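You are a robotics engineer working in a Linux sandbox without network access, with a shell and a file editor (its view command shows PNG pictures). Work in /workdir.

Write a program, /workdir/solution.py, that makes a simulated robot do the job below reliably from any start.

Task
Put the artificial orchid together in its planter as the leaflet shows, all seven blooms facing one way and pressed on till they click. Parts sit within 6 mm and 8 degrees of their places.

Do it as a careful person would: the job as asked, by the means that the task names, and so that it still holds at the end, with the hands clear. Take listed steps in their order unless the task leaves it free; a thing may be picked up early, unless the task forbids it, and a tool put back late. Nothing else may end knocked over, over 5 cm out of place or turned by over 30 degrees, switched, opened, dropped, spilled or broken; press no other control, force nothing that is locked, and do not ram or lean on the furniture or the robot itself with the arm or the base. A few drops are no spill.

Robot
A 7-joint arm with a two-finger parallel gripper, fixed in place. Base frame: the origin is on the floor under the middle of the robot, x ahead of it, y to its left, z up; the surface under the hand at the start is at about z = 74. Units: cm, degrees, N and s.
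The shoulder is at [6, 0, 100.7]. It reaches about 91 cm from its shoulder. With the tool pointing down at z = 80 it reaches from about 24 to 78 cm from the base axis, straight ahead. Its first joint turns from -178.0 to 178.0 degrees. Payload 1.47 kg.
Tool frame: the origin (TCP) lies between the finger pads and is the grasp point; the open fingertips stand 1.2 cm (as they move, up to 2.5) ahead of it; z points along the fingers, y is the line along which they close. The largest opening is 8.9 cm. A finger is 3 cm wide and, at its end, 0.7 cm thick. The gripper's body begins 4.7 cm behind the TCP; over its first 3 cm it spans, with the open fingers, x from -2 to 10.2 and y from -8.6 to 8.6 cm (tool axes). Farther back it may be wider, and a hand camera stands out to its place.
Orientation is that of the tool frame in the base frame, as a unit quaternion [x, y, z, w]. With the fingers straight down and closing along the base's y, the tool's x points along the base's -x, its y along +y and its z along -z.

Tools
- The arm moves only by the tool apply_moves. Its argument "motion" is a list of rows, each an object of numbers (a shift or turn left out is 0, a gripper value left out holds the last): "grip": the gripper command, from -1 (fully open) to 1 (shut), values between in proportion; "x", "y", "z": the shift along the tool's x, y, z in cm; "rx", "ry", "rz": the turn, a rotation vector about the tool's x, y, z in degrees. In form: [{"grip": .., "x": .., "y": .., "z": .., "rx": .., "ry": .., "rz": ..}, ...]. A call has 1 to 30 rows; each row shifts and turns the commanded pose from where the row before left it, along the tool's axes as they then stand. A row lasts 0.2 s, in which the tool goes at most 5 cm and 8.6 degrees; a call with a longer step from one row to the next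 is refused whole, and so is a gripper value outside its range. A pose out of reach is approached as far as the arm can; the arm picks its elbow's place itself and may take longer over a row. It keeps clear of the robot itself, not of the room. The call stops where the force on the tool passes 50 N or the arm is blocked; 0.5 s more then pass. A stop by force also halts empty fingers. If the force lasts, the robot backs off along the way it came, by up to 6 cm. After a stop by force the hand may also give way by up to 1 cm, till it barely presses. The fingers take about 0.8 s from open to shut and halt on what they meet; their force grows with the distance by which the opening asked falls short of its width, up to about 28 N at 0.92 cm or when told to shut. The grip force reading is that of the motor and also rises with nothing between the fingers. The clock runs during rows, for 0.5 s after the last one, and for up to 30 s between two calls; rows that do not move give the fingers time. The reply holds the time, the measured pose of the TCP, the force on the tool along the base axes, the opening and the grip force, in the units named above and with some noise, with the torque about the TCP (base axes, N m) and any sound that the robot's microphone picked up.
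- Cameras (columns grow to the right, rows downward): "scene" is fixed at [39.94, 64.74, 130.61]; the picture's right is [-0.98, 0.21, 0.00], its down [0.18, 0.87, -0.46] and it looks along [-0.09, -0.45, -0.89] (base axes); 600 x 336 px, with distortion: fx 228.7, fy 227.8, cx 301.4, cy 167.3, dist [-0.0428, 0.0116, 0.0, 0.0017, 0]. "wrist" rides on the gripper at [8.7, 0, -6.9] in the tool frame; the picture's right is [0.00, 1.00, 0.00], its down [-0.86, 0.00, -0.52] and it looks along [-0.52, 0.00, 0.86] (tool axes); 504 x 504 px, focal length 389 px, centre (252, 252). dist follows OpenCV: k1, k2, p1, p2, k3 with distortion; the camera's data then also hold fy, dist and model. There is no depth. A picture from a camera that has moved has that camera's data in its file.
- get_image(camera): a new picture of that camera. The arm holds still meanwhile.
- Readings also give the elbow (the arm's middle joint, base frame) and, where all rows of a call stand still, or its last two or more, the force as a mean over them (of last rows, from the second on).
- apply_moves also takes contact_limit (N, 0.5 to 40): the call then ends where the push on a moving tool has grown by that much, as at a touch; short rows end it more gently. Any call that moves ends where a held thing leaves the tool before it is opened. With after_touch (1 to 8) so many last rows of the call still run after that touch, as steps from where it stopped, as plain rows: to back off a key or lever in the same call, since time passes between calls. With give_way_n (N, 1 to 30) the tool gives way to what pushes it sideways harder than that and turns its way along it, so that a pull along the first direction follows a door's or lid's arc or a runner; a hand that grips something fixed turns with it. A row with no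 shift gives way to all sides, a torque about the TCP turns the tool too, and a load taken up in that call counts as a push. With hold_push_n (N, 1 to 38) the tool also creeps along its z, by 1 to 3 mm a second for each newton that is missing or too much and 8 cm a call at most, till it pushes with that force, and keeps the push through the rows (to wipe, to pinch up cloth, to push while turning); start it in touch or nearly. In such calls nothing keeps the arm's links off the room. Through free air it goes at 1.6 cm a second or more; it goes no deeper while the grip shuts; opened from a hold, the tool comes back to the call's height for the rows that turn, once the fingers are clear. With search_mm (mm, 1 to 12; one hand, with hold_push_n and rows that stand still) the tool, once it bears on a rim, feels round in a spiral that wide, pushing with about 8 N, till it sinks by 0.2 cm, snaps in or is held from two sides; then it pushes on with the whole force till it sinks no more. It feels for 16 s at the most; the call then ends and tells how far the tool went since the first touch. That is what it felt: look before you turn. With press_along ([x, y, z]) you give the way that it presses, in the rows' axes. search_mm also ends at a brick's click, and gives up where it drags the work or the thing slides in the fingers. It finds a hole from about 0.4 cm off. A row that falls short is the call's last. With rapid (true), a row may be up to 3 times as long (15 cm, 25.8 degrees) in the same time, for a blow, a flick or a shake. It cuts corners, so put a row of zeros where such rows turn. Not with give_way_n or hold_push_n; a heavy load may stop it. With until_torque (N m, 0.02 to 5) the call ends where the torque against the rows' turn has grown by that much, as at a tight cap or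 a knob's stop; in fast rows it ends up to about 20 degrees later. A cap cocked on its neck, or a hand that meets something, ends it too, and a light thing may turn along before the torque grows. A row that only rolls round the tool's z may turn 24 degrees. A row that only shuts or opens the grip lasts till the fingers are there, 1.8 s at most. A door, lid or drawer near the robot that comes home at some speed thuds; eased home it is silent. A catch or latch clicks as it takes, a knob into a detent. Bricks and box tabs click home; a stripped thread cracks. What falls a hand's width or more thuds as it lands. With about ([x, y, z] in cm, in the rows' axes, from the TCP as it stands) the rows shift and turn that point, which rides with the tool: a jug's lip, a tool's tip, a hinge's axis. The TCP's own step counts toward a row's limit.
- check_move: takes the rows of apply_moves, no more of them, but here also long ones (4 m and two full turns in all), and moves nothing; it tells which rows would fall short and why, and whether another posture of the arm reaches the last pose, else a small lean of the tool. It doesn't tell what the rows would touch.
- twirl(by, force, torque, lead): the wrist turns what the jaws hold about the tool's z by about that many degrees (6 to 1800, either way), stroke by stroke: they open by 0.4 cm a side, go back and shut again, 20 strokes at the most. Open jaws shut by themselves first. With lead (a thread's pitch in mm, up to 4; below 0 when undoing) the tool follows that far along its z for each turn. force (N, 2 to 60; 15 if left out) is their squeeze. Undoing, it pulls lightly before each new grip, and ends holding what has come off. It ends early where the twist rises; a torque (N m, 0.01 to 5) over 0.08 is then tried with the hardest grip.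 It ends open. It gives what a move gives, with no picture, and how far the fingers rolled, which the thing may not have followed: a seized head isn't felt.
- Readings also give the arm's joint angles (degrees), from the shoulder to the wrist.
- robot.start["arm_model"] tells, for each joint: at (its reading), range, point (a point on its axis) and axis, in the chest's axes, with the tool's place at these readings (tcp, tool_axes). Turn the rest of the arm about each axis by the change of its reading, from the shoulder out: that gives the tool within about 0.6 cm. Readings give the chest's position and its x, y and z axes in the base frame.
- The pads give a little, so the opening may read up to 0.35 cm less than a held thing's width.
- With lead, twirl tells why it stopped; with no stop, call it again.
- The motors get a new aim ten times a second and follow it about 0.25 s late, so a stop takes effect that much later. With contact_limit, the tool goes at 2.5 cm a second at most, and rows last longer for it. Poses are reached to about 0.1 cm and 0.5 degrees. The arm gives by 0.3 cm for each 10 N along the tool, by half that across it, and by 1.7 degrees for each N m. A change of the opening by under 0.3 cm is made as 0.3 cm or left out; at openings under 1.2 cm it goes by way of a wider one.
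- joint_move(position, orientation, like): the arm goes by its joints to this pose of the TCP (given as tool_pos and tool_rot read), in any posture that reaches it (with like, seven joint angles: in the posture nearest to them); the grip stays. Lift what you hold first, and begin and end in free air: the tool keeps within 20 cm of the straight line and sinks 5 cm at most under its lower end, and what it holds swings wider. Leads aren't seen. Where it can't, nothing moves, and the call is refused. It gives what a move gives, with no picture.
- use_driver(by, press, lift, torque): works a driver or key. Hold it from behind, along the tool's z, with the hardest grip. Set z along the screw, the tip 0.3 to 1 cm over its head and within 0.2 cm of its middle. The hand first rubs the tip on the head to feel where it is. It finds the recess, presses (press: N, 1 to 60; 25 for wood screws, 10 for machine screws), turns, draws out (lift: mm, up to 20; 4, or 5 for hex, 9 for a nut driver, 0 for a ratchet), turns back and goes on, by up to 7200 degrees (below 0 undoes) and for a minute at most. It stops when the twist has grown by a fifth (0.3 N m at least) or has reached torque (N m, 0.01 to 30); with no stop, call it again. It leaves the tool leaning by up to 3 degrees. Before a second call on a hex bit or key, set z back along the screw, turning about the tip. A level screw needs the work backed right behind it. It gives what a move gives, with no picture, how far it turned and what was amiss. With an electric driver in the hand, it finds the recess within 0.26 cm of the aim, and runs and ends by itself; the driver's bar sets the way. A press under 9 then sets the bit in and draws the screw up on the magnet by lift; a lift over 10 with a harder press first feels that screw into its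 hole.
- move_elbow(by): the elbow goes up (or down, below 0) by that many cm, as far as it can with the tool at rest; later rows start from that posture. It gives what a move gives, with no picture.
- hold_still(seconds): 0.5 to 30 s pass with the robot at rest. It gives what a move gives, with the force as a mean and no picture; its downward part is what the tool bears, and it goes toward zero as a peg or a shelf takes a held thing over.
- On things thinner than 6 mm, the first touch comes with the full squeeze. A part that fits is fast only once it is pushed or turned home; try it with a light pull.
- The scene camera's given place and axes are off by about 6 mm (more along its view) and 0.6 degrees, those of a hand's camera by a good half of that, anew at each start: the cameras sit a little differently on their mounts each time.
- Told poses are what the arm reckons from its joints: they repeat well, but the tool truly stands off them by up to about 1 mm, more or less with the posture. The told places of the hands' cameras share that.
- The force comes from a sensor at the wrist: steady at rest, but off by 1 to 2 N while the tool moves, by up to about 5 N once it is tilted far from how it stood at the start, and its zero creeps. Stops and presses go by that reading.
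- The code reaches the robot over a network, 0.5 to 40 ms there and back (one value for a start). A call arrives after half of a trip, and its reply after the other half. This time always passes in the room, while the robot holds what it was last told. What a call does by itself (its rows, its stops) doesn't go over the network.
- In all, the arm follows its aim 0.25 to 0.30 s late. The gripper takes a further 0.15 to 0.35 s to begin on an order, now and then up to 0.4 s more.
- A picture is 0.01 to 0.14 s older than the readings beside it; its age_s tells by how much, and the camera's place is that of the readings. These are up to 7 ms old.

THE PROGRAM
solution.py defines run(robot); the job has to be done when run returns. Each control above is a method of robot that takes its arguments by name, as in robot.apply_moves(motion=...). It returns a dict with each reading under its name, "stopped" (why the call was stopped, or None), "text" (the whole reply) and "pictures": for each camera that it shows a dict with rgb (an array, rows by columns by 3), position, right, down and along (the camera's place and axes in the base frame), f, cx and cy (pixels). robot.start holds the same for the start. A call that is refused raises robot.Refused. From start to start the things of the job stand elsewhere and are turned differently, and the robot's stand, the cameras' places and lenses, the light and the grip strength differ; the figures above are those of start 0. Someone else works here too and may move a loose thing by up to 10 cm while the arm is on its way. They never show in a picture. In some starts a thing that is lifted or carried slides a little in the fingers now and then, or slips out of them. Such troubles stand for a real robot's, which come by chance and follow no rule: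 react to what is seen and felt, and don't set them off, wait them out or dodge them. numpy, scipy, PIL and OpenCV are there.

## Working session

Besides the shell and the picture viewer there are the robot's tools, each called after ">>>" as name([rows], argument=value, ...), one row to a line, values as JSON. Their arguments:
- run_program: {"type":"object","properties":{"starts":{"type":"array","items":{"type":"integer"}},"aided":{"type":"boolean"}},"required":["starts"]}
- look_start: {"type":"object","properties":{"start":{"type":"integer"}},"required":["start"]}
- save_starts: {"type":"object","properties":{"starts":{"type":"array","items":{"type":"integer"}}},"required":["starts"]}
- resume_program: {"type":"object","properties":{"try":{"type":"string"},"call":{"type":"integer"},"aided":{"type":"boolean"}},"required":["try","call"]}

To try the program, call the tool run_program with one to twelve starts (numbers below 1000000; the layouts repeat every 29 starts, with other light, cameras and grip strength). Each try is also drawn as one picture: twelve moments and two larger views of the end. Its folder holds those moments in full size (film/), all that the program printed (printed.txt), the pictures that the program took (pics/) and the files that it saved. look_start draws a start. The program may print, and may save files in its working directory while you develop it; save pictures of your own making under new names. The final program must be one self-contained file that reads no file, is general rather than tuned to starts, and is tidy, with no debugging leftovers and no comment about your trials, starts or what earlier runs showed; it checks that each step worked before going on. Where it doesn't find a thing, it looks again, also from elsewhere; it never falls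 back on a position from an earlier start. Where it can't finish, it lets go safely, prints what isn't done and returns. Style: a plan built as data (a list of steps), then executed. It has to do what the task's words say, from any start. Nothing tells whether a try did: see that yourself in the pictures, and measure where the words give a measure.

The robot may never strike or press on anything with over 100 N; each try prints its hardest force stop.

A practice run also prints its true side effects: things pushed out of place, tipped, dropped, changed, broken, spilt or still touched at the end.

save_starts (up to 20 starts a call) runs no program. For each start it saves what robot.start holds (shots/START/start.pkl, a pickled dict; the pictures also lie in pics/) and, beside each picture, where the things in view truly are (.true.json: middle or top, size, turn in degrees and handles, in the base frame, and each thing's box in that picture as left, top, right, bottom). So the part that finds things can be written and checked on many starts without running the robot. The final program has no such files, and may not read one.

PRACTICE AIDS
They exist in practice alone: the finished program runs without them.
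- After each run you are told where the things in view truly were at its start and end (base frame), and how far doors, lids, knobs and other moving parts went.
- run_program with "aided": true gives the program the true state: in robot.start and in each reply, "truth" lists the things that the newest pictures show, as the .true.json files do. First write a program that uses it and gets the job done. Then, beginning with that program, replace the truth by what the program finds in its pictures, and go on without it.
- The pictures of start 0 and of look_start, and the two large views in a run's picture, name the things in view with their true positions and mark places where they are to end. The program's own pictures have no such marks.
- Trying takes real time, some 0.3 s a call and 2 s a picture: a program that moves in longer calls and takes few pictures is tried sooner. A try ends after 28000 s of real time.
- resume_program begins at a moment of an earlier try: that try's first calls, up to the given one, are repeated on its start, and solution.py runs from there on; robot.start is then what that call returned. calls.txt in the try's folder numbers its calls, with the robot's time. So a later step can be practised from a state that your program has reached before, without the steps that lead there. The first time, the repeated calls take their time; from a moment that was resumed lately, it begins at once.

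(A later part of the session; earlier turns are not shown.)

```bash
cd /workdir && cat prog/e_vision.py
```

```text
# ---------------------------------------------------------------- pictures
MOUNT = frame((-0.517, 0, 0.856), (-0.856, 0, -0.517), (8.68, 0, -6.93))


class Camera:
    """The hand camera's place on the tool and its colour balance, both found anew in each run."""

    def __init__(self):
        self.mount, self.gain = MOUNT, np.ones(3, np.float32)

    def balance(self, views):
        """Makes the table top, the darkest of the common colours, a grey of 70."""
        pixels = np.concatenate([cv2.blur(v.raw, (7, 7))[::6, ::6][~v.fingers[::6, ::6]] for v in views])
        logs = np.log(pixels + 1)
        tone = np.c_[logs[:, 1] / 3, logs[:, [0, 2]] - logs[:, 1:2]]
        tried = tone[::80]
        crowd = cKDTree(tone).query_ball_point(tried, 0.06, return_length=True)
        dark = tried[:, 0] < tried[crowd > 0.35 * crowd.max(), 0].min() + 0.1
        table = length(tone - tried[(crowd * dark).argmax()]) < 0.1
        self.gain = (70 / np.median(pixels[table], 0)).astype(np.float32)


def ramp(value, low, high):
    return np.clip((value - low) / (high - low), 0, 1)


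def sample(image, pixels):
    """The image's values at any array of pixels; zero outside."""
    flat = pixels.reshape(-1, 2).astype(np.float32)
    rows = np.concatenate([flat, np.zeros((256 - len(flat) % 256, 2), np.float32)]).reshape(-1, 256, 2)
    values = cv2.remap(image, rows, None, cv2.INTER_LINEAR).reshape((-1,) + image.shape[2:])
    return values[:len(flat)].reshape(pixels.shape[:-1] + image.shape[2:])


class View:
    """A picture of the hand camera, with the tool's pose and the hand's opening as they were."""

    def __init__(self, camera, picture, tool_place, width):
        self.camera, self.raw, self.load = camera, picture['rgb'].astype(np.float32), []
        self.focal, self.centre = picture['f'], np.array([picture['cx'], picture['cy']]) - 0.5
        self.size = np.array(self.raw.shape[1::-1])
        self.tool = pose((frame(picture['along'], picture['down'], 0) @ inverse(MOUNT))[:3, :3], tool_place)
        self.hand = Thing('hand', self.tool, finger_boxes(width))

    @property
    def T(self):
        return self.tool @ self.camera.mount

    def project(self, points):
        T = self.T
        local = (points - T[:3, 3]) @ T[:3, :3]
        return self.focal * local[..., :2] / np.maximum(local[..., 2:], 0.5) + self.centre

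    def scale(self, point):
        """Pixels to a cm at that point."""
        return self.focal / max(3, np.dot(point - self.T[:3, 3], self.T[:3, 2]))

    def covers(self, pixels, margin=0):
        return ((pixels > margin) & (pixels < self.size - 1 - margin)).all(-1)

    def shows(self, thing):
        pixels = self.project(apply(thing.T, thing.shape.hull))
        ahead = (apply(thing.T, thing.shape.hull) - self.T[:3, 3]) @ self.T[:3, 2] > 1
        return ahead.any() and (pixels[ahead].max(0) > 0).all() and (pixels[ahead].min(0) < self.size).all()

    def silhouette(self, T, pieces, zoom=1):
        mask = np.zeros(self.size[::-1] * zoom, np.uint8)
        corners = (self.project(apply(T, np.concatenate(pieces))) + 0.5) * zoom - 0.5
        corners = np.round(np.clip(corners, -9000, 9000) * 16).astype(np.int32)
        for piece in np.split(corners, np.cumsum([len(piece) for piece in pieces[:-1]], dtype=int)):
            cv2.fillConvexPoly(mask, cv2.convexHull(piece), 1, cv2.LINE_8, 4)
        return mask

    def shadow(self, things, grow=0):
        """The pixels that the things cover."""
        mask = np.zeros(self.size[::-1], np.uint8)
        for thing in things:
            if self.shows(thing):
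                mask |= self.silhouette(thing.T, thing.shape.pieces)
        return cv2.dilate(mask, np.ones((2 * grow + 1,) * 2, np.uint8)) > 0

    def depths(self, things):
        """For each pixel, about how far the nearest of the things is."""
        depths = np.full(self.size[::-1], 999, np.float32)
        pieces = [apply(thing.T, piece) for thing in things if self.shows(thing) for piece in thing.shape.pieces]
        away = [length(piece.mean(0) - self.T[:3, 3]) for piece in pieces]
        for i in np.argsort(away)[::-1]:
            corners = np.clip(self.project(pieces[i]), -9000, 9000).round().astype(np.int32)
            cv2.fillConvexPoly(depths, cv2.convexHull(corners), float(away[i]))
        return cv2.erode(depths, np.ones((7, 7), np.uint8))

    def fingers(self):
        """The pixels that the hand and its load cover."""
        return self.shadow([self.hand] + self.load, 6)

    def image(self):
        return self.raw * self.camera.gain

    def colours(self):
        """How surely each pixel has each of the colours that matter."""
        r, g, b = cv2.split(cv2.GaussianBlur(self.image, (0, 0), 0.7))
        total = r + g + b + 30
        plain = 1 - ramp((np.maximum(np.maximum(r, g), b) - np.minimum(np.minimum(r, g), b)) / total, 0.06, 0.09)
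        return {'green': ramp(np.minimum(2 * g - r - b, 3 * (g - r)) / total, 0.04, 0.10),
                'pink': ramp((np.minimum(r, b) - g) / total, 0.01, 0.05),
                'wood': ramp((r - b) / total, 0.06, 0.09) * ramp(r - g, 0, 8) * ramp(g - b, 0, 8),
                'white': ramp(g, 115, 145) * plain,
                'table': ramp(g, 35, 45) * (1 - ramp(g, 95, 110)) * plain}


# ---------------------------------------------------------------- fitting shapes to edges
def outline(view, T, pieces):
    """Points on the outline of the pieces, in their own frame, with their outward directions in the picture."""
    corners = np.concatenate(pieces)
    pixels = view.project(apply(T, corners)).astype(np.float32)
    starts = np.cumsum([0] + [len(piece) for piece in pieces])
    rings = [a + cv2.convexHull(pixels[a:b], returnPoints=False)[:, 0] for a, b in zip(starts, starts[1:])]
    i, j = np.concatenate(rings), np.concatenate([np.roll(ring, -1) for ring in rings])
    shown = view.covers(pixels[i], -150) & view.covers(pixels[j], -150)
    i, j = i[shown], j[shown]
    sides = pixels[j] - pixels[i]
    run = np.r_[0, np.cumsum(length(sides))]
    at = np.arange(1, run[-1], max(2.0, 0.15 * view.scale(apply(T, corners.mean(0)))))
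    k = np.searchsorted(run, at) - 1
    part = ((at - run[k]) / (run[k + 1] - run[k]))[:, None]
    normals = unit(sides[k, ::-1] * (1, -1))
    beyond = (pixels[i[k]] + part * sides[k])[:, None] + normals[:, None] * np.array([[1.1], [2.5]])
    free = sample(view.silhouette(T, pieces, 2), np.round(2 * beyond + 0.5)).max(1) == 0
    return (corners[i[k]] * (1 - part) + corners[j[k]] * part)[free], normals[free]


def nearest_edges(view, pixels, normals, reach, colour):
    """The offset along each normal to the likeliest edge, and how clear that is. With no colour, light must end."""
    steps = np.arange(-round(reach) - 3, round(reach) + 3.1, 0.5)
    probes = pixels[:, None] + normals[:, None] * steps[:, None]
    slope = 2 * ndimage.gaussian_filter1d(sample(view.image, probes), 1.4, axis=1, order=1, mode='nearest')
    slope = length(slope) if colour else np.maximum(0, -slope[..., 0])
    inner = slope[:, 6:-6]
    clear = (inner >= slope[:, 5:-7]) & (inner >= slope[:, 7:-5])
    clear = clear * inner / (inner + 6) * (1 - 0.3 * np.abs(steps[6:-6]) / reach)
    if colour:
        sure = sample(view.colours[colour], probes)
        clear *= np.maximum(sure[:, 2:-10], sure[:, 4:-8]) * (1 - 0.45 * np.minimum(sure[:, 10:-2], sure[:, 11:-1]))
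    rows, best = np.arange(len(pixels)), clear.argmax(1)
    before, peak, after = (slope[rows, best + k] for k in (5, 6, 7))
    between_steps = np.clip((before - after) / (2 * (before - 2 * peak + after) - 1e-6), -1, 1)
    return steps[best + 6] + 0.5 * between_steps, clear[rows, best]


class Sight:
    """What one view shows of one thing, given the other things that may hide it or blend with it."""

    def __init__(self, view, thing, others):
        self.view, self.thing, others = view, thing, others + view.load
        self.screens = [view.hand] + [t for t in others if isinstance(t.shape, Block) and t.kind != 'room']
        self.depths = view.depths([t for t in others if isinstance(t.shape, Part)])

    def visible(self, points, margin):
        eye, pixels = self.view.T[:3, 3], self.view.project(points)
        ok = self.view.covers(pixels, margin) & ((points - eye) @ self.view.T[:3, 2] > 3)
        ok &= sample(self.depths, pixels.round()) > length(points - eye) + 0.7
        for screen in self.screens:
            ok &= ~screen.shape.crosses(screen.local(eye), screen.local(points))
        return ok

    def expected(self, T):
        """For each colour, the points of the thing at pose T that should show as edges, and their normals."""
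        view, shape = self.view, self.thing.shape
        if isinstance(shape, Block):
            at, along, dark = np.moveaxis(view.project(apply(T, shape.marks)), 1, 0)
            normals = unit((along - at)[:, ::-1] * (1, -1))
            yield None, shape.marks[:, 0], normals * np.sign(dots(normals, dark - at))[:, None]
            return
        depth = {colour: length(apply(T, spots.mean(0)) - view.T[:3, 3]) for colour, spots in shape.spots.items()}
        nearer = []
        for colour in sorted(depth, key=depth.get):
            points, normals = outline(view, T, shape.coloured[colour])
            if nearer and len(points):
                free = sample(view.silhouette(T, nearer), view.project(apply(T, points))) == 0
                points, normals = points[free], normals[free]
            yield colour, points, normals
            nearer = nearer + shape.coloured[colour]

    def match(self, T, reach):
        """Finds edges within reach (cm) of the expected ones. Tells how many were expected."""
        self.scale = self.view.scale(apply(T, self.thing.shape.middle))
        reach = np.clip(reach * self.scale, 2, 30)
        found, count = [np.zeros((0, 7))], 0
        for colour, points, normals in self.expected(T):
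            if not len(points):
                continue
            pixels = self.view.project(apply(T, points))
            ok = self.visible(apply(T, points), 5)
            if ok.any():
                off, clear = nearest_edges(self.view, pixels[ok], normals[ok], reach, colour)
                found.append(np.c_[points[ok], normals[ok], pixels[ok] + off[:, None] * normals[ok]][clear > 0.25])
                count += ok.sum()
        self.points, self.normals, self.edges = np.split(np.concatenate(found), [3, 5], axis=1)
        self.reach = reach
        return count

    def misses(self, T):
        return dots(self.view.project(apply(T, self.points)) - self.edges, self.normals)

    def equations(self, T, pivot, margin=0):
        """Weighted misses, and their slopes: for a nudge about the pivot, the margin and a nudge of the camera."""
        C, world = self.view.T, apply(T, self.points)
        local = (world - C[:3, 3]) @ C[:3, :3]
        pull = np.c_[self.normals, -dots(self.normals, local[:, :2]) / local[:, 2]] * self.view.focal / local[:, 2:]
        push, lever = pull @ C[:3, :3].T @ pivot[:3, :3], (world - pivot[:3, 3]) @ pivot[:3, :3]
        miss = self.misses(T) + margin
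        weight = 0.5 / np.sqrt(1 + (miss / max(0.6, self.reach / 4)) ** 2)
        slopes = np.c_[push, np.radians(np.cross(lever, push)), np.ones(len(miss)), -pull, -np.radians(np.cross(local, pull))]
        return miss * weight, slopes * weight[:, None]


FREE = (3, 3, 3, 30, 30, 30)
LEVEL = (3, 3, 0.05, 0.1, 0.1, 30)
SEATED = (0.2, 0.2, 0.1, 2, 2, 4)


def fit(thing, views, others, spread=FREE, reaches=(1.0, 0.6, 0.3, 0.15, 0.1), pivot=None):
    """The pose near thing.T that suits the edges best, the share of edges that agree, and their number.

    spread tells how far the thing may shift along and turn about the axes of the pivot.
    """
    pivot = shift(thing.middle) if pivot is None else pivot
    others = [other for other in others if other is not thing]
    sights = [Sight(view, thing, others) for view in views if view.shows(thing)]
    T, held, v, count = thing.T, inverse(pivot) @ thing.T, np.zeros(7), 0
    stiff = 1 / np.r_[spread, 0.4] ** 2  # the seventh unknown is a margin, in pixels, by which all edges stand out
    for reach in reaches if sights else ():
        count = sum(sight.match(T, reach) for sight in sights)
        trust = min(1, 80 / (count + 1))
        for _ in range(4):
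            miss, slopes = map(np.concatenate, zip(*(sight.equations(T, pivot @ shift(v[:3]), v[6]) for sight in sights)))
            J = slopes[:, :7]
            v = v - np.linalg.solve(trust * J.T @ J + np.diag(stiff), trust * J.T @ miss + stiff * v)
            T = pivot @ nudge(v) @ held
    agree = sum((np.abs(sight.misses(T)) < max(1.2, 0.08 * sight.scale)).sum() for sight in sights)
    return T, agree / max(count, 1), count


def calibrate(camera, things, views, others):
    """Finds the camera's mount together with the poses of some level blocks."""
    sights = [[Sight(view, thing, [t for t in others if t is not thing]) for view in views if view.shows(thing)]
              for thing in things]
    stiff = 1 / np.r_[np.tile((3, 3, 0.005, 0.02, 0.02, 30), len(things)), 0.5, 0.5, 0.5, 0.5, 0.5, 0.5] ** 2
    starts = [upright(*thing.place[:2], TABLE + PATTERNS[thing.kind][1], yaw_of(thing.T)) for thing in things]
    v = np.concatenate([offset(T, thing.T) for T, thing in zip(starts, things)] + [offset(MOUNT, camera.mount)])
    for reach in (1.0, 0.6, 0.3, 0.2, 0.1, 0.1):
        for thing, group in zip(things, sights):
            for sight in group:
                sight.match(thing.T, min(reach, 0.25) if thing.kind == 'moss' else reach)
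        for _ in range(3):
            A, b = np.diag(stiff), stiff * v
            for k, (thing, group) in enumerate(zip(things, sights)):
                miss, J = map(np.concatenate, zip(*(sight.equations(thing.T, thing.T) for sight in group)))
                J, columns = np.delete(J, 6, 1), np.r_[6 * k:6 * k + 6, -6:0]
                A[np.ix_(columns, columns)] += J.T @ J
                b[columns] += J.T @ miss
            v = v - np.linalg.solve(A, b)
            camera.mount = MOUNT @ nudge(v[-6:])
            for k, thing in enumerate(things):
                thing.T = starts[k] @ nudge(v[6 * k:6 * k + 6])


# ---------------------------------------------------------------- finding things
class Chart:
    """The table seen from above, put together from views, in cells of half a cm."""
    CELL = 0.5
    XS, YS = np.arange(-30, 115, CELL), np.arange(-100, 115, CELL)

    def __init__(self, views):
        self.views = views

    def layer(self, colour, z):
        """The mean of that colour in the plane at height z, and how many views see each cell."""
        points = np.stack(np.broadcast_arrays(self.XS, self.YS[:, None], z), -1)
        total, seen = np.zeros((2,) + points.shape[:2], np.float32)
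        for view in self.views:
            pixels, free = view.project(points), (~view.fingers).astype(np.float32)
            total += sample(view.colours[colour] * free, pixels)
            seen += sample(free, pixels)
        return total / np.maximum(seen, 0.01), seen

    def peaks(self, colour, z, boxes, yaws, count):
        """The level poses at which the colour best suits a pattern of boxes (x from, x to, half y, weight)."""
        layer, seen = self.layer(colour, z)
        layer = np.where(seen > 0.5, layer, 0.3).astype(np.float32)
        radius = max(math.hypot(max(-box[0], box[1]), box[2]) for box in boxes)
        x, y = np.meshgrid(*[np.arange(-int(radius / self.CELL), int(radius / self.CELL) + 1) * self.CELL] * 2)
        best, best_yaw = np.full(layer.shape, -9.0), np.zeros(layer.shape)
        for yaw in yaws:
            u, v = x * cos(yaw) + y * sin(yaw), y * cos(yaw) - x * sin(yaw)
            pattern, taken = np.zeros(x.shape, np.float32), np.zeros(x.shape, bool)
            for low, high, half, weight in boxes:
                box = (u >= low) & (u <= high) & (np.abs(v) <= half) & ~taken
                pattern[box], taken = weight / box.sum(), taken | box
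            score = cv2.filter2D(layer, -1, pattern)
            best_yaw[score > best] = yaw
            best = np.maximum(best, score)
        rows, columns = np.nonzero((best == ndimage.maximum_filter(best, 7)) & (best > 0.25))
        order = np.argsort(-best[rows, columns])[:count]
        return [(best[i, j], upright(self.XS[j], self.YS[i], z, best_yaw[i, j]))
                for i, j in zip(rows[order], columns[order])]


def patch(half_x, half_y):
    """The pattern of a rectangle of one colour with none of it round about."""
    return [(-half_x + 1.2, half_x - 1.2, half_y - 1.2, 0.3), (-half_x, half_x, half_y, 0.7),
            (-half_x - 1.5, half_x + 1.5, half_y + 1.5, -1)]


PATTERNS = {  # colour, height of the top, pattern
    'planter': ('white', 7, [(-8.6, 8.6, 2.9, 0), (-10, 10, 4.4, 1), (-12, 12, 6.4, -1)]),
    'leaflet': ('white', 0, [(0, 3, 21, 1), (0, 3, 24, -0.5), (-3, 0, 24, -0.7)]),
    'moss': ('green', 4, patch(8.5, 2.8)),
    'leaf rack': ('wood', 3, patch(13.5, 4.5)),
    'bloom rack': ('wood', 1.2, patch(13, 5.4)),
    'spike rack': ('wood', 3, patch(12, 4.5)),
}


def find_block(kind, views, others):
    """The likeliest block of that kind as it stands on the table, with a score, or None."""
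    colour, height, boxes = PATTERNS[kind]
    yaws = range(0, 360, 4) if kind == 'leaflet' else range(0, 180, 4)
    tries = {'moss': [shift(x, y, 0) for x, y in grid([0, -0.6, 0.6], [0, -0.6, 0.6])],
             'leaf rack': [np.eye(4), turn(Z, 180)]}.get(kind, [np.eye(4)])
    reaches = (0.4, 0.3, 0.15) if kind == 'moss' else (2, 1, 0.5, 0.3)
    best = None
    for match, T in Chart(views).peaks(colour, TABLE + height, boxes, yaws, 4):
        if any(other.distance(T[None, :3, 3] - Z)[0] < 0 for other in others if isinstance(other.shape, Block)):
            continue
        for change in tries:
            thing = Thing(kind, T @ change)
            thing.T, agree, count = fit(thing, views, others, (3, 3, 0.3, 0.5, 0.5, 30), reaches, shift(thing.place))
            thing.score = agree + match
            if count > 40 and thing.score > (best.score if best else 0.9):
                best = thing
            if agree > 0.9:
                break
    return best


def find_racked(rack, views, others, flips):
    """The parts that stand in a rack. The rack is turned by whichever of the flips suits them best."""
    ways = []
    for flip in flips:
        parts = []
        for kind, local in RACKS[rack.kind]:
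            part = Thing(kind, rack.T @ turn(Z, flip) @ local @ turn(Y, 2))
            if all(length(part.place - other.place) > 1.5 for other in others if other.base is rack):
                part.T, agree, count = fit(part, views, others, SEATED, (0.6, 0.3, 0.2), part.T)
                part.score, part.seat = agree * count / (count + 15), Seat(rack, local)
                parts.append(part)
        ways.append((sum(part.score ** 2 for part in parts), flip, parts))
    _, flip, parts = max(ways)
    rack.T = rack.T @ turn(Z, flip)
    return [part for part in parts if part.score > {'leaf rack': 0.7, 'spike rack': 0.5}.get(rack.kind, 0.15)]


class Field:
    """For the cells round a spot: how far they lie, as the views see them, from pixels of a colour."""
    CELL = 0.4

    def __init__(self, views, colour, low, high, others):
        self.low = low
        axes = [np.arange(a, b, self.CELL) for a, b in zip(low, high)]
        points = np.stack(np.meshgrid(*axes, indexing='ij'), -1).astype(np.float32)
        flat = points.reshape(-1, 3)
        blocks = [t for t in others if isinstance(t.shape, Block) and t.distance(flat[::97]).min() < 12]
        total, seen = np.full(len(flat), 0.1), np.full(len(flat), 0.25)
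        for view in views:
            pixels = view.project(flat)
            if not view.covers(pixels[::97]).any():
                continue
            blind = view.fingers | view.shadow([t for t in others if t.kind == 'moss' or isinstance(t.shape, Part)], 2)
            gap = cv2.distanceTransform(((view.colours[colour] < 0.5) | blind).astype(np.uint8), cv2.DIST_L2, 3)
            gap, free = sample(np.dstack([gap, ~blind]).astype(np.float32), pixels).T
            gap = np.sqrt(np.minimum(gap / view.scale((low + high) / 2), 2))
            for block in blocks:
                if block.kind != 'room':
                    behind = np.flatnonzero(sample(view.shadow([block]).astype(np.uint8), pixels) * free * gap)
                    free[behind[block.shape.crosses(block.local(view.T[:3, 3]), block.local(flat[behind]))]] = 0
            total, seen = total + gap * free, seen + free
        self.cost = np.pad((total / seen).reshape(points.shape[:3]), 1, constant_values=1.5)

    def at(self, points):
        cells = np.clip(((points - self.low) / self.CELL + 1.5).astype(int), 0, np.array(self.cost.shape) - 1)
        return self.cost[cells[..., 0], cells[..., 1], cells[..., 2]]


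def likely_poses(shape, fields, spot, up):
    """Two poses of a part near the spot, with about that side up, at which its points have the right colours."""
    random = np.random.default_rng(0)
    corners = spread_out(shape.hull, 12) - shape.middle

    def cost(R, middles):
        hover = np.abs(middles[:, 2] + (R[:, 2] @ corners.T).min(1) - TABLE)
        return 0.01 * hover + 0.5 * np.maximum(0, 0.55 - R[:, 2] @ up) + sum(
            fields[colour].at((spots - shape.middle) @ R.transpose(0, 2, 1) + middles[:, None]).mean(1)
            for colour, spots in shape.spots.items())
    R = Rotation.random(36000, random).as_matrix()
    R = R[R[:, 2] @ up > 0.55]
    middles = spot + random.uniform(-1, 1, (len(R), 3)) * (6, 6, 0)
    middles[:, 2] = TABLE - (R[:, 2] @ corners.T).min(1) + random.exponential(1, len(R))
    costs = cost(R, middles)
    for keep, size in zip(np.geomspace(400, 40, 30).astype(int), np.geomspace(1.2, 0.12, 30)):
        best = np.argsort(costs)[:keep]
        R, middles, costs = R[best], middles[best], costs[best]
        for _ in range(4):
            tried_R = Rotation.from_rotvec(random.normal(0, 0.2 * size, (keep, 3))).as_matrix() @ R
            tried_middles = middles + random.normal(0, 0.7 * size, (keep, 3))
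            tried = cost(tried_R, tried_middles)
            better = tried < costs
            R[better], middles[better], costs[better] = tried_R[better], tried_middles[better], tried[better]
    poses = [pose(R[i], middles[i] - R[i] @ shape.middle) for i in np.argsort(costs)]
    return poses[:1] + [T for T in poses if apart(T, poses[0])[1] > 25][:1]


def stray_spots(views, colour, others):
    """Places on the table where the views show that colour though no known thing lies there, largest first."""
    points = []
    for view in views:
        known = view.shadow([t for t in others if t.kind == 'moss' or isinstance(t.shape, Part)], 4)
        known |= view.fingers | view.shadow([t for t in others if t.kind == 'leaflet'], 2)
        rows, columns = np.nonzero(((view.colours[colour] > 0.7) & ~known)[::2, ::2])
        rays = np.c_[(2 * np.c_[columns, rows] - view.centre) / view.focal, np.ones(len(rows))] @ view.T[:3, :3].T
        rays = rays[rays[:, 2] < -0.3]
        points.append(thin_out(view.T[:3, 3] + rays * (TABLE + 2 - view.T[2, 3]) / rays[:, 2:], 0.5))
    points = np.concatenate(points)
    points, spots = points[length(points[:, :2]) < 100], []
    while len(points):
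        crowd = cKDTree(points).query_ball_point(points, 6, return_length=True)
        if crowd.max() < 12:
            break
        spots.append(points[length(points - points[crowd.argmax()]) < 6].mean(0))
        points = points[length(points - spots[-1]) > 8]
    return spots


def find_part(kinds, views, others, spot):
    """The part of one of those kinds that lies loose near the spot, or None."""
    size = max(length(SHAPES[kind].hull - SHAPES[kind].middle).max() for kind in kinds)
    low = np.r_[spot[:2] - size - 6, TABLE - 0.3]
    high = np.r_[spot[:2] + size + 6, TABLE + 14]
    fields = {colour: Field(views, colour, low, high, others) for colour in SHAPES[kinds[0]].spots}
    found = [Thing(kind, T) for kind in kinds for up in (X, Y, Z, -X, -Y, -Z)
             for T in likely_poses(SHAPES[kind], fields, spot, up)]
    for keep, reaches in ((4, (0.8, 0.4)), (1, (0.8, 0.5, 0.3, 0.2))):
        for thing in found:
            thing.T, agree, count = fit(thing, views, others, reaches=reaches)
            thing.score = agree * count / (count + 15)
        found = sorted(found, key=lambda thing: -thing.score)[:keep]
    return found[0] if found[0].score > 0.55 else None
```

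```bash
cd /workdir && cat prog/f_control.py prog/g_bench.py
```

```text
# ---------------------------------------------------------------- moving the robot
class Arm:
    """Moves the robot and keeps its last reading."""

    def __init__(self, robot):
        self.robot, self.reading, self.grip = robot, robot.start, -1.0

    @property
    def tool(self):
        return pose(Rotation.from_quat(self.reading['tool_rot']).as_matrix(), self.reading['tool_pos'])

    @property
    def joints(self):
        return np.array(self.reading['joint angles'], float)

    @property
    def width(self):
        return self.reading['gripper_width']

    @property
    def force(self):
        return np.array(self.reading['force'], float)

    def call(self, control, **arguments):
        """Runs one control and tells why it stopped early, if it did."""
        self.reading = getattr(self.robot, control)(**arguments)
        return self.reading['stopped']

    def move(self, *goals, step=4.0, rest=1, **options):
        """Takes the tool through the poses in straight lines."""
        rows, here = [], self.tool
        for goal in goals:
            distance, twist = apart(here, goal)
            for T in between(here, goal, max(1, math.ceil(distance / step), math.ceil(twist / min(8, 8 * step)))):
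                rows.append(dict(zip(('x', 'y', 'z', 'rx', 'ry', 'rz'), offset(here, T).tolist()), grip=self.grip))
                here = T
        rows += [{'grip': self.grip}] * rest
        for first in range(0, len(rows), 30):
            if self.call('apply_moves', motion=rows[first:first + 30], **options):
                break
        return self.reading['stopped']

    def set_hand(self, width):
        self.grip = float(np.clip(1 - 2 * width / OPEN, -1, 1))
        self.call('apply_moves', motion=[{'grip': self.grip}])

    def swing(self, goal):
        """Goes to a posture by the joints, in short stages. Tells whether the arm kept to them."""
        start, done = self.joints, 0
        stage = 1 / math.ceil(np.abs(goal - start).max() / 45 + 1e-6)
        while done < 0.999:
            for share in (1, 1.4, 0.6, 1.8, 0.3):
                ahead = min(1, done + share * stage)
                q = start + ahead * (goal - start)
                T = tool_at(q)
                with contextlib.suppress(self.robot.Refused):
                    self.call('joint_move', position=T[:3, 3].tolist(), like=q.tolist(),
                              orientation=Rotation.from_matrix(T[:3, :3]).as_quat().tolist())
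                    break
            else:
                return False
            if self.reading['stopped'] or np.abs(self.joints - q).max() > 15:
                return False
            done = ahead
        return True


# ---------------------------------------------------------------- keeping track of the things
STOCK = {'long leaf': 2, 'short leaf': 2, 'short spike': 1, 'tall spike': 1, 'bloom': 7}
SWEEP = ([(52, azimuth, 130, 55) for azimuth in (-48, -16, 16, 48, 80)]  # the eye's radius, azimuth and height; the
         + [(75, azimuth, 124, 67) for azimuth in (64, 32, 0, -32)])     # radius at which it looks at the table
UNKNOWN = Block((shift(75, 0, 88), (50, 120, 14)), (shift(0, 80, 88), (40, 50, 14)))
IN_HAND = (0.3, 0.1, 0.3, 4, 10, 4)
SLIPS = ([turn(Y, a) for a in (0, 10, -10, 20, -20, 32, -32)] + [shift(0.8 * way) for way in (Z, X, -X, -Z)]
         + [turn(axis, a) for axis in (X, Z) for a in (10, -10)])


def polar(radius, azimuth, z):
    return np.array([radius * cos(azimuth), radius * sin(azimuth), z])


class Bench:
    """What is known of the things on the table, with the looks and moves that keep it true."""

    def __init__(self, robot):
        self.arm, self.camera = Arm(robot), Camera()
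        self.things = [Thing('room', np.eye(4))]
        self.carried = None  # the transfer whose part is in the hand
        self.ground = None  # an area that is known to be table
        self.sweeps, self.calibrated = 0, False

    @property
    def held(self):
        return self.carried and self.carried.part

    def every(self, kind):
        return [thing for thing in self.things if thing.kind == kind]

    def the(self, kind):
        if not self.every(kind):
            raise Trouble(f'the {kind} is not to be seen')
        return self.every(kind)[0]

    def besides(self, *left_out):
        """The things on the table, but for these."""
        return [thing for thing in self.things if thing not in left_out and thing is not self.held]

    def family(self, base):
        """A thing with all that sits on it."""
        return [base] + [thing for child in self.things if child.base is base for thing in self.family(child)]

    def relocate(self, thing, T):
        change = T @ inverse(thing.T)
        for member in self.family(thing.base if thing.kind == 'moss' and thing.base else thing):
            member.T = change @ member.T

    def forget(self, thing):
        self.things = [other for other in self.things if other not in self.family(thing)]

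    # ---- moving
    def space(self, extra=()):
        load = self.held and apply(inverse(self.carried.grasp), self.held.shape.skin)
        return Space(self.besides() + list(extra), self.arm.width, load)

    def go(self, tools, ways=(), margin=0.0, extra=()):
        """Takes the tool to whichever of the poses is easiest to get to. Tells whether there was one."""
        space, tools, options = self.space(extra), np.array(tools), []
        for tool in tools[space.tool_room(tools) > margin] if margin else tools:
            options += zip(*space.stances(tool, self.arm.joints, ways, keep=3, step=12.0 if margin else 4.0))
        for goal, _ in sorted(options, key=lambda option: option[1])[:5]:
            path = space.route(self.arm.joints, goal)
            arrived = path and all(self.arm.swing(posture) for posture in path)
            self.check_grip()
            if arrived:
                return True
        return False

    def move(self, *tools, **options):
        stopped = self.arm.move(*tools, **options)
        self.check_grip()
        return stopped

    def check_grip(self):
        """Raises Trouble if the part has left the hand."""
        if self.held:
            self.held.T = self.arm.tool @ inverse(self.carried.grasp)
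            if self.arm.width < 0.08:
                part, self.carried = self.held, None
                self.forget(part)
                raise Trouble(f'the {part.kind} slipped out of the hand')

    # ---- looking
    def picture(self):
        self.arm.call('hold_still', seconds=0.5)
        self.check_grip()
        picture = self.arm.robot.get_image(camera='wrist')['pictures']['wrist']
        view = View(self.camera, picture, self.arm.reading['tool_pos'], self.arm.width)
        if self.held:
            self.held.T = view.tool @ inverse(self.carried.grasp)
            view.load = [Thing(self.held.kind, self.held.T)]
        return view

    def look(self, point, count=2, distance=22):
        """Close views of a point from different sides."""
        if not self.held:
            self.arm.set_hand(OPEN)
        views = []
        screens = [thing for thing in self.things if isinstance(thing.shape, Block) and thing.distance(point[None]) > 1]
        for further, tilt in ((0, 25), (6, 25), (6, 45), (14, 25), (14, 45)):
            while len(views) < count:
                eyes = [point + (distance + further) * polar(sin(tilt), azimuth, cos(tilt)) for azimuth in range(0, 360, 30)]
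                tools = [frame(point - eye, -Z, eye) @ turn(X, -6) @ inverse(MOUNT) for eye in eyes
                         if all(angle(eye - point, view.T[:3, 3] - point) > 28 for view in views)
                         and not any(t.shape.crosses(t.local(eye), t.local(point[None])) for t in screens)]
                if not tools or not self.go(tools, margin=3):
                    break
                views.append(self.picture())
        return views

    def track(self, thing, views, reaches=(0.6, 0.3, 0.15, 0.1), enough=0.5):
        """Corrects a thing's pose by the views. Tells whether they show it there; None if they can't."""
        if isinstance(thing.shape, Block):
            spread, pivot = (0.5, 0.5, 0.05, 0.2, 0.2, 2), thing.T
        else:
            spread, pivot = (SEATED, thing.T) if thing.seat else ((1, 1, 0.2, 5, 5, 10), None)
        T, agree, count = fit(thing, views, self.besides(), spread, reaches, pivot)
        if count < 6:
            return None
        if agree < enough * (0.5 if thing.kind == 'bloom' else 1):
            return False if count > 15 else None
        self.relocate(thing, T)
        return True

    def track_hold(self, view):
        """Finds how the part lies in the fingers now. Tells whether the view shows it."""
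        part, view.load = self.held, []
        pivot = view.tool @ shift(0, 0, fingertip(self.arm.width) - 1)
        best_T, best, _ = fit(part, [view], self.besides(), (1e-3,) * 6, (0.1,), pivot)
        best += 0.02
        for change in SLIPS:
            trial = Thing(part.kind, pivot @ change @ inverse(pivot) @ part.T)
            for reaches in ((0.8, 0.5, 0.3), (0.3, 0.15, 0.1)):
                trial.T, agree, count = fit(trial, [view], self.besides(), IN_HAND, reaches, pivot)
            if agree * count / (count + 3) > best:
                best_T, best = trial.T, agree
            if best > 0.8:
                break
        if best > 0.4:
            part.T, self.carried.grasp = best_T, inverse(best_T) @ view.tool
        view.load = [Thing(part.kind, part.T)]
        return best > 0.4

    def examine(self, part):
        """Looks closely at a loose part."""
        views = self.look(part.middle)
        if not self.track(part, views, (1.0, 0.6, 0.3, 0.15), 0.6):
            self.forget(part)
            raise Trouble(f'the {part.kind} is not where it was')
        part.examined = True

    # ---- finding everything
    def sweep(self):
        """Views of the whole table; each sweep takes them from slightly other places."""
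        unknown = [] if self.calibrated else [Thing('unknown', np.eye(4), UNKNOWN)]
        if not self.held:
            self.arm.set_hand(OPEN)
        if not self.sweeps:
            self.move(raised(self.arm.tool, 117 - self.arm.tool[2, 3]), rest=0)
        aside, views = (0, 10, -10)[self.sweeps % 3], []
        for radius, azimuth, height, aim in SWEEP if self.arm.joints[0] < 16 else SWEEP[4::-1] + SWEEP[:4:-1]:
            eye, target = polar(radius, azimuth + aside, height), polar(aim, azimuth + aside, TABLE)
            tools = [frame(target - eye, X, eye) @ turn(Z, roll) @ inverse(MOUNT) for roll in range(0, 360, 45)]
            if self.go(tools, margin=2, extra=unknown):
                views.append(self.picture())
        self.sweeps += 1
        if len(views) < 3:
            raise Trouble('the arm cannot get a view of the table')
        return views

    def survey(self):
        """Looks over the whole table, and finds what has moved or is missing."""
        views = self.sweep()
        if not self.calibrated:
            self.start_afresh(views)
        else:
            self.recheck(views)
        self.find_blocks(views)
        self.find_parts(views)
        if not self.calibrated:
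            blocks = [self.the('planter'), self.the('moss')]
            near = self.look(blocks[1].place)
            if not self.track(blocks[1], near):
                raise Trouble('the moss is not where it was')
            calibrate(self.camera, blocks, views + near, self.things)
            self.calibrated = blocks[1].examined = True
            self.ground = Delaunay(np.concatenate([apply(t.T, t.shape.hull)[:, :2] for t in self.things[1:] if not t.base]))

    def start_afresh(self, views):
        self.things = self.every('room')
        self.camera.balance(views)
        for kind in ('planter', 'moss'):
            self.things += filter(None, [find_block(kind, views, self.things)])
            self.the(kind)
            calibrate(self.camera, self.things[1:], views, self.things)

    def recheck(self, views):
        """Follows the blocks that have moved, and forgets the parts that are gone."""
        for thing in self.besides(self.the('room')):
            if isinstance(thing.shape, Block) and not thing.base and not self.track(thing, views):
                found = find_block(thing.kind, views, self.besides(*self.family(thing)))
                if found:
                    self.relocate(thing, min(found.T, found.T @ turn(Z, 180), key=lambda T: apart(T, thing.T)[1]))
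        for thing in self.besides():
            if isinstance(thing.shape, Part) and (not thing.base or thing.failures):
                if self.track(thing, views, (0.6, 0.3, 0.2), 0.35 if thing.seat else 0.55) is False:
                    self.forget(thing)

    def find_blocks(self, views):
        while True:
            found = [find_block(kind, views, self.besides()) for kind in PATTERNS if not self.every(kind)]
            if not any(found):
                return
            self.things.append(max(filter(None, found), key=lambda block: block.score))

    def missing(self):
        return [kind for kind, count in STOCK.items() if len(self.every(kind)) < count]

    def find_parts(self, views):
        for rack in [thing for thing in self.things if thing.kind in RACKS]:
            if any(kind in self.missing() for kind, _ in RACKS[rack.kind]):
                flips = (0,) if rack.examined else (0, 180)
                for part in sorted(find_racked(rack, views, self.besides(), flips), key=lambda part: -part.score):
                    if part.kind in self.missing():
                        self.things.append(part)
                rack.examined = True
        for sort, colour in (('leaf', 'green'), ('spike', 'green'), ('bloom', 'pink')):
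            tried = []
            while len(tried) < 4:
                kinds = [kind for kind in self.missing() if kind.endswith(sort)]
                spots = [spot for spot in stray_spots(views, colour, self.besides()) if kinds
                         and all(length(spot - other) > 3 for other in tried)]
                if not spots:
                    break
                part = find_part(kinds, views, self.besides(), spots[0])
                if part:
                    self.things.append(part)
                else:
                    tried.append(spots[0])
```

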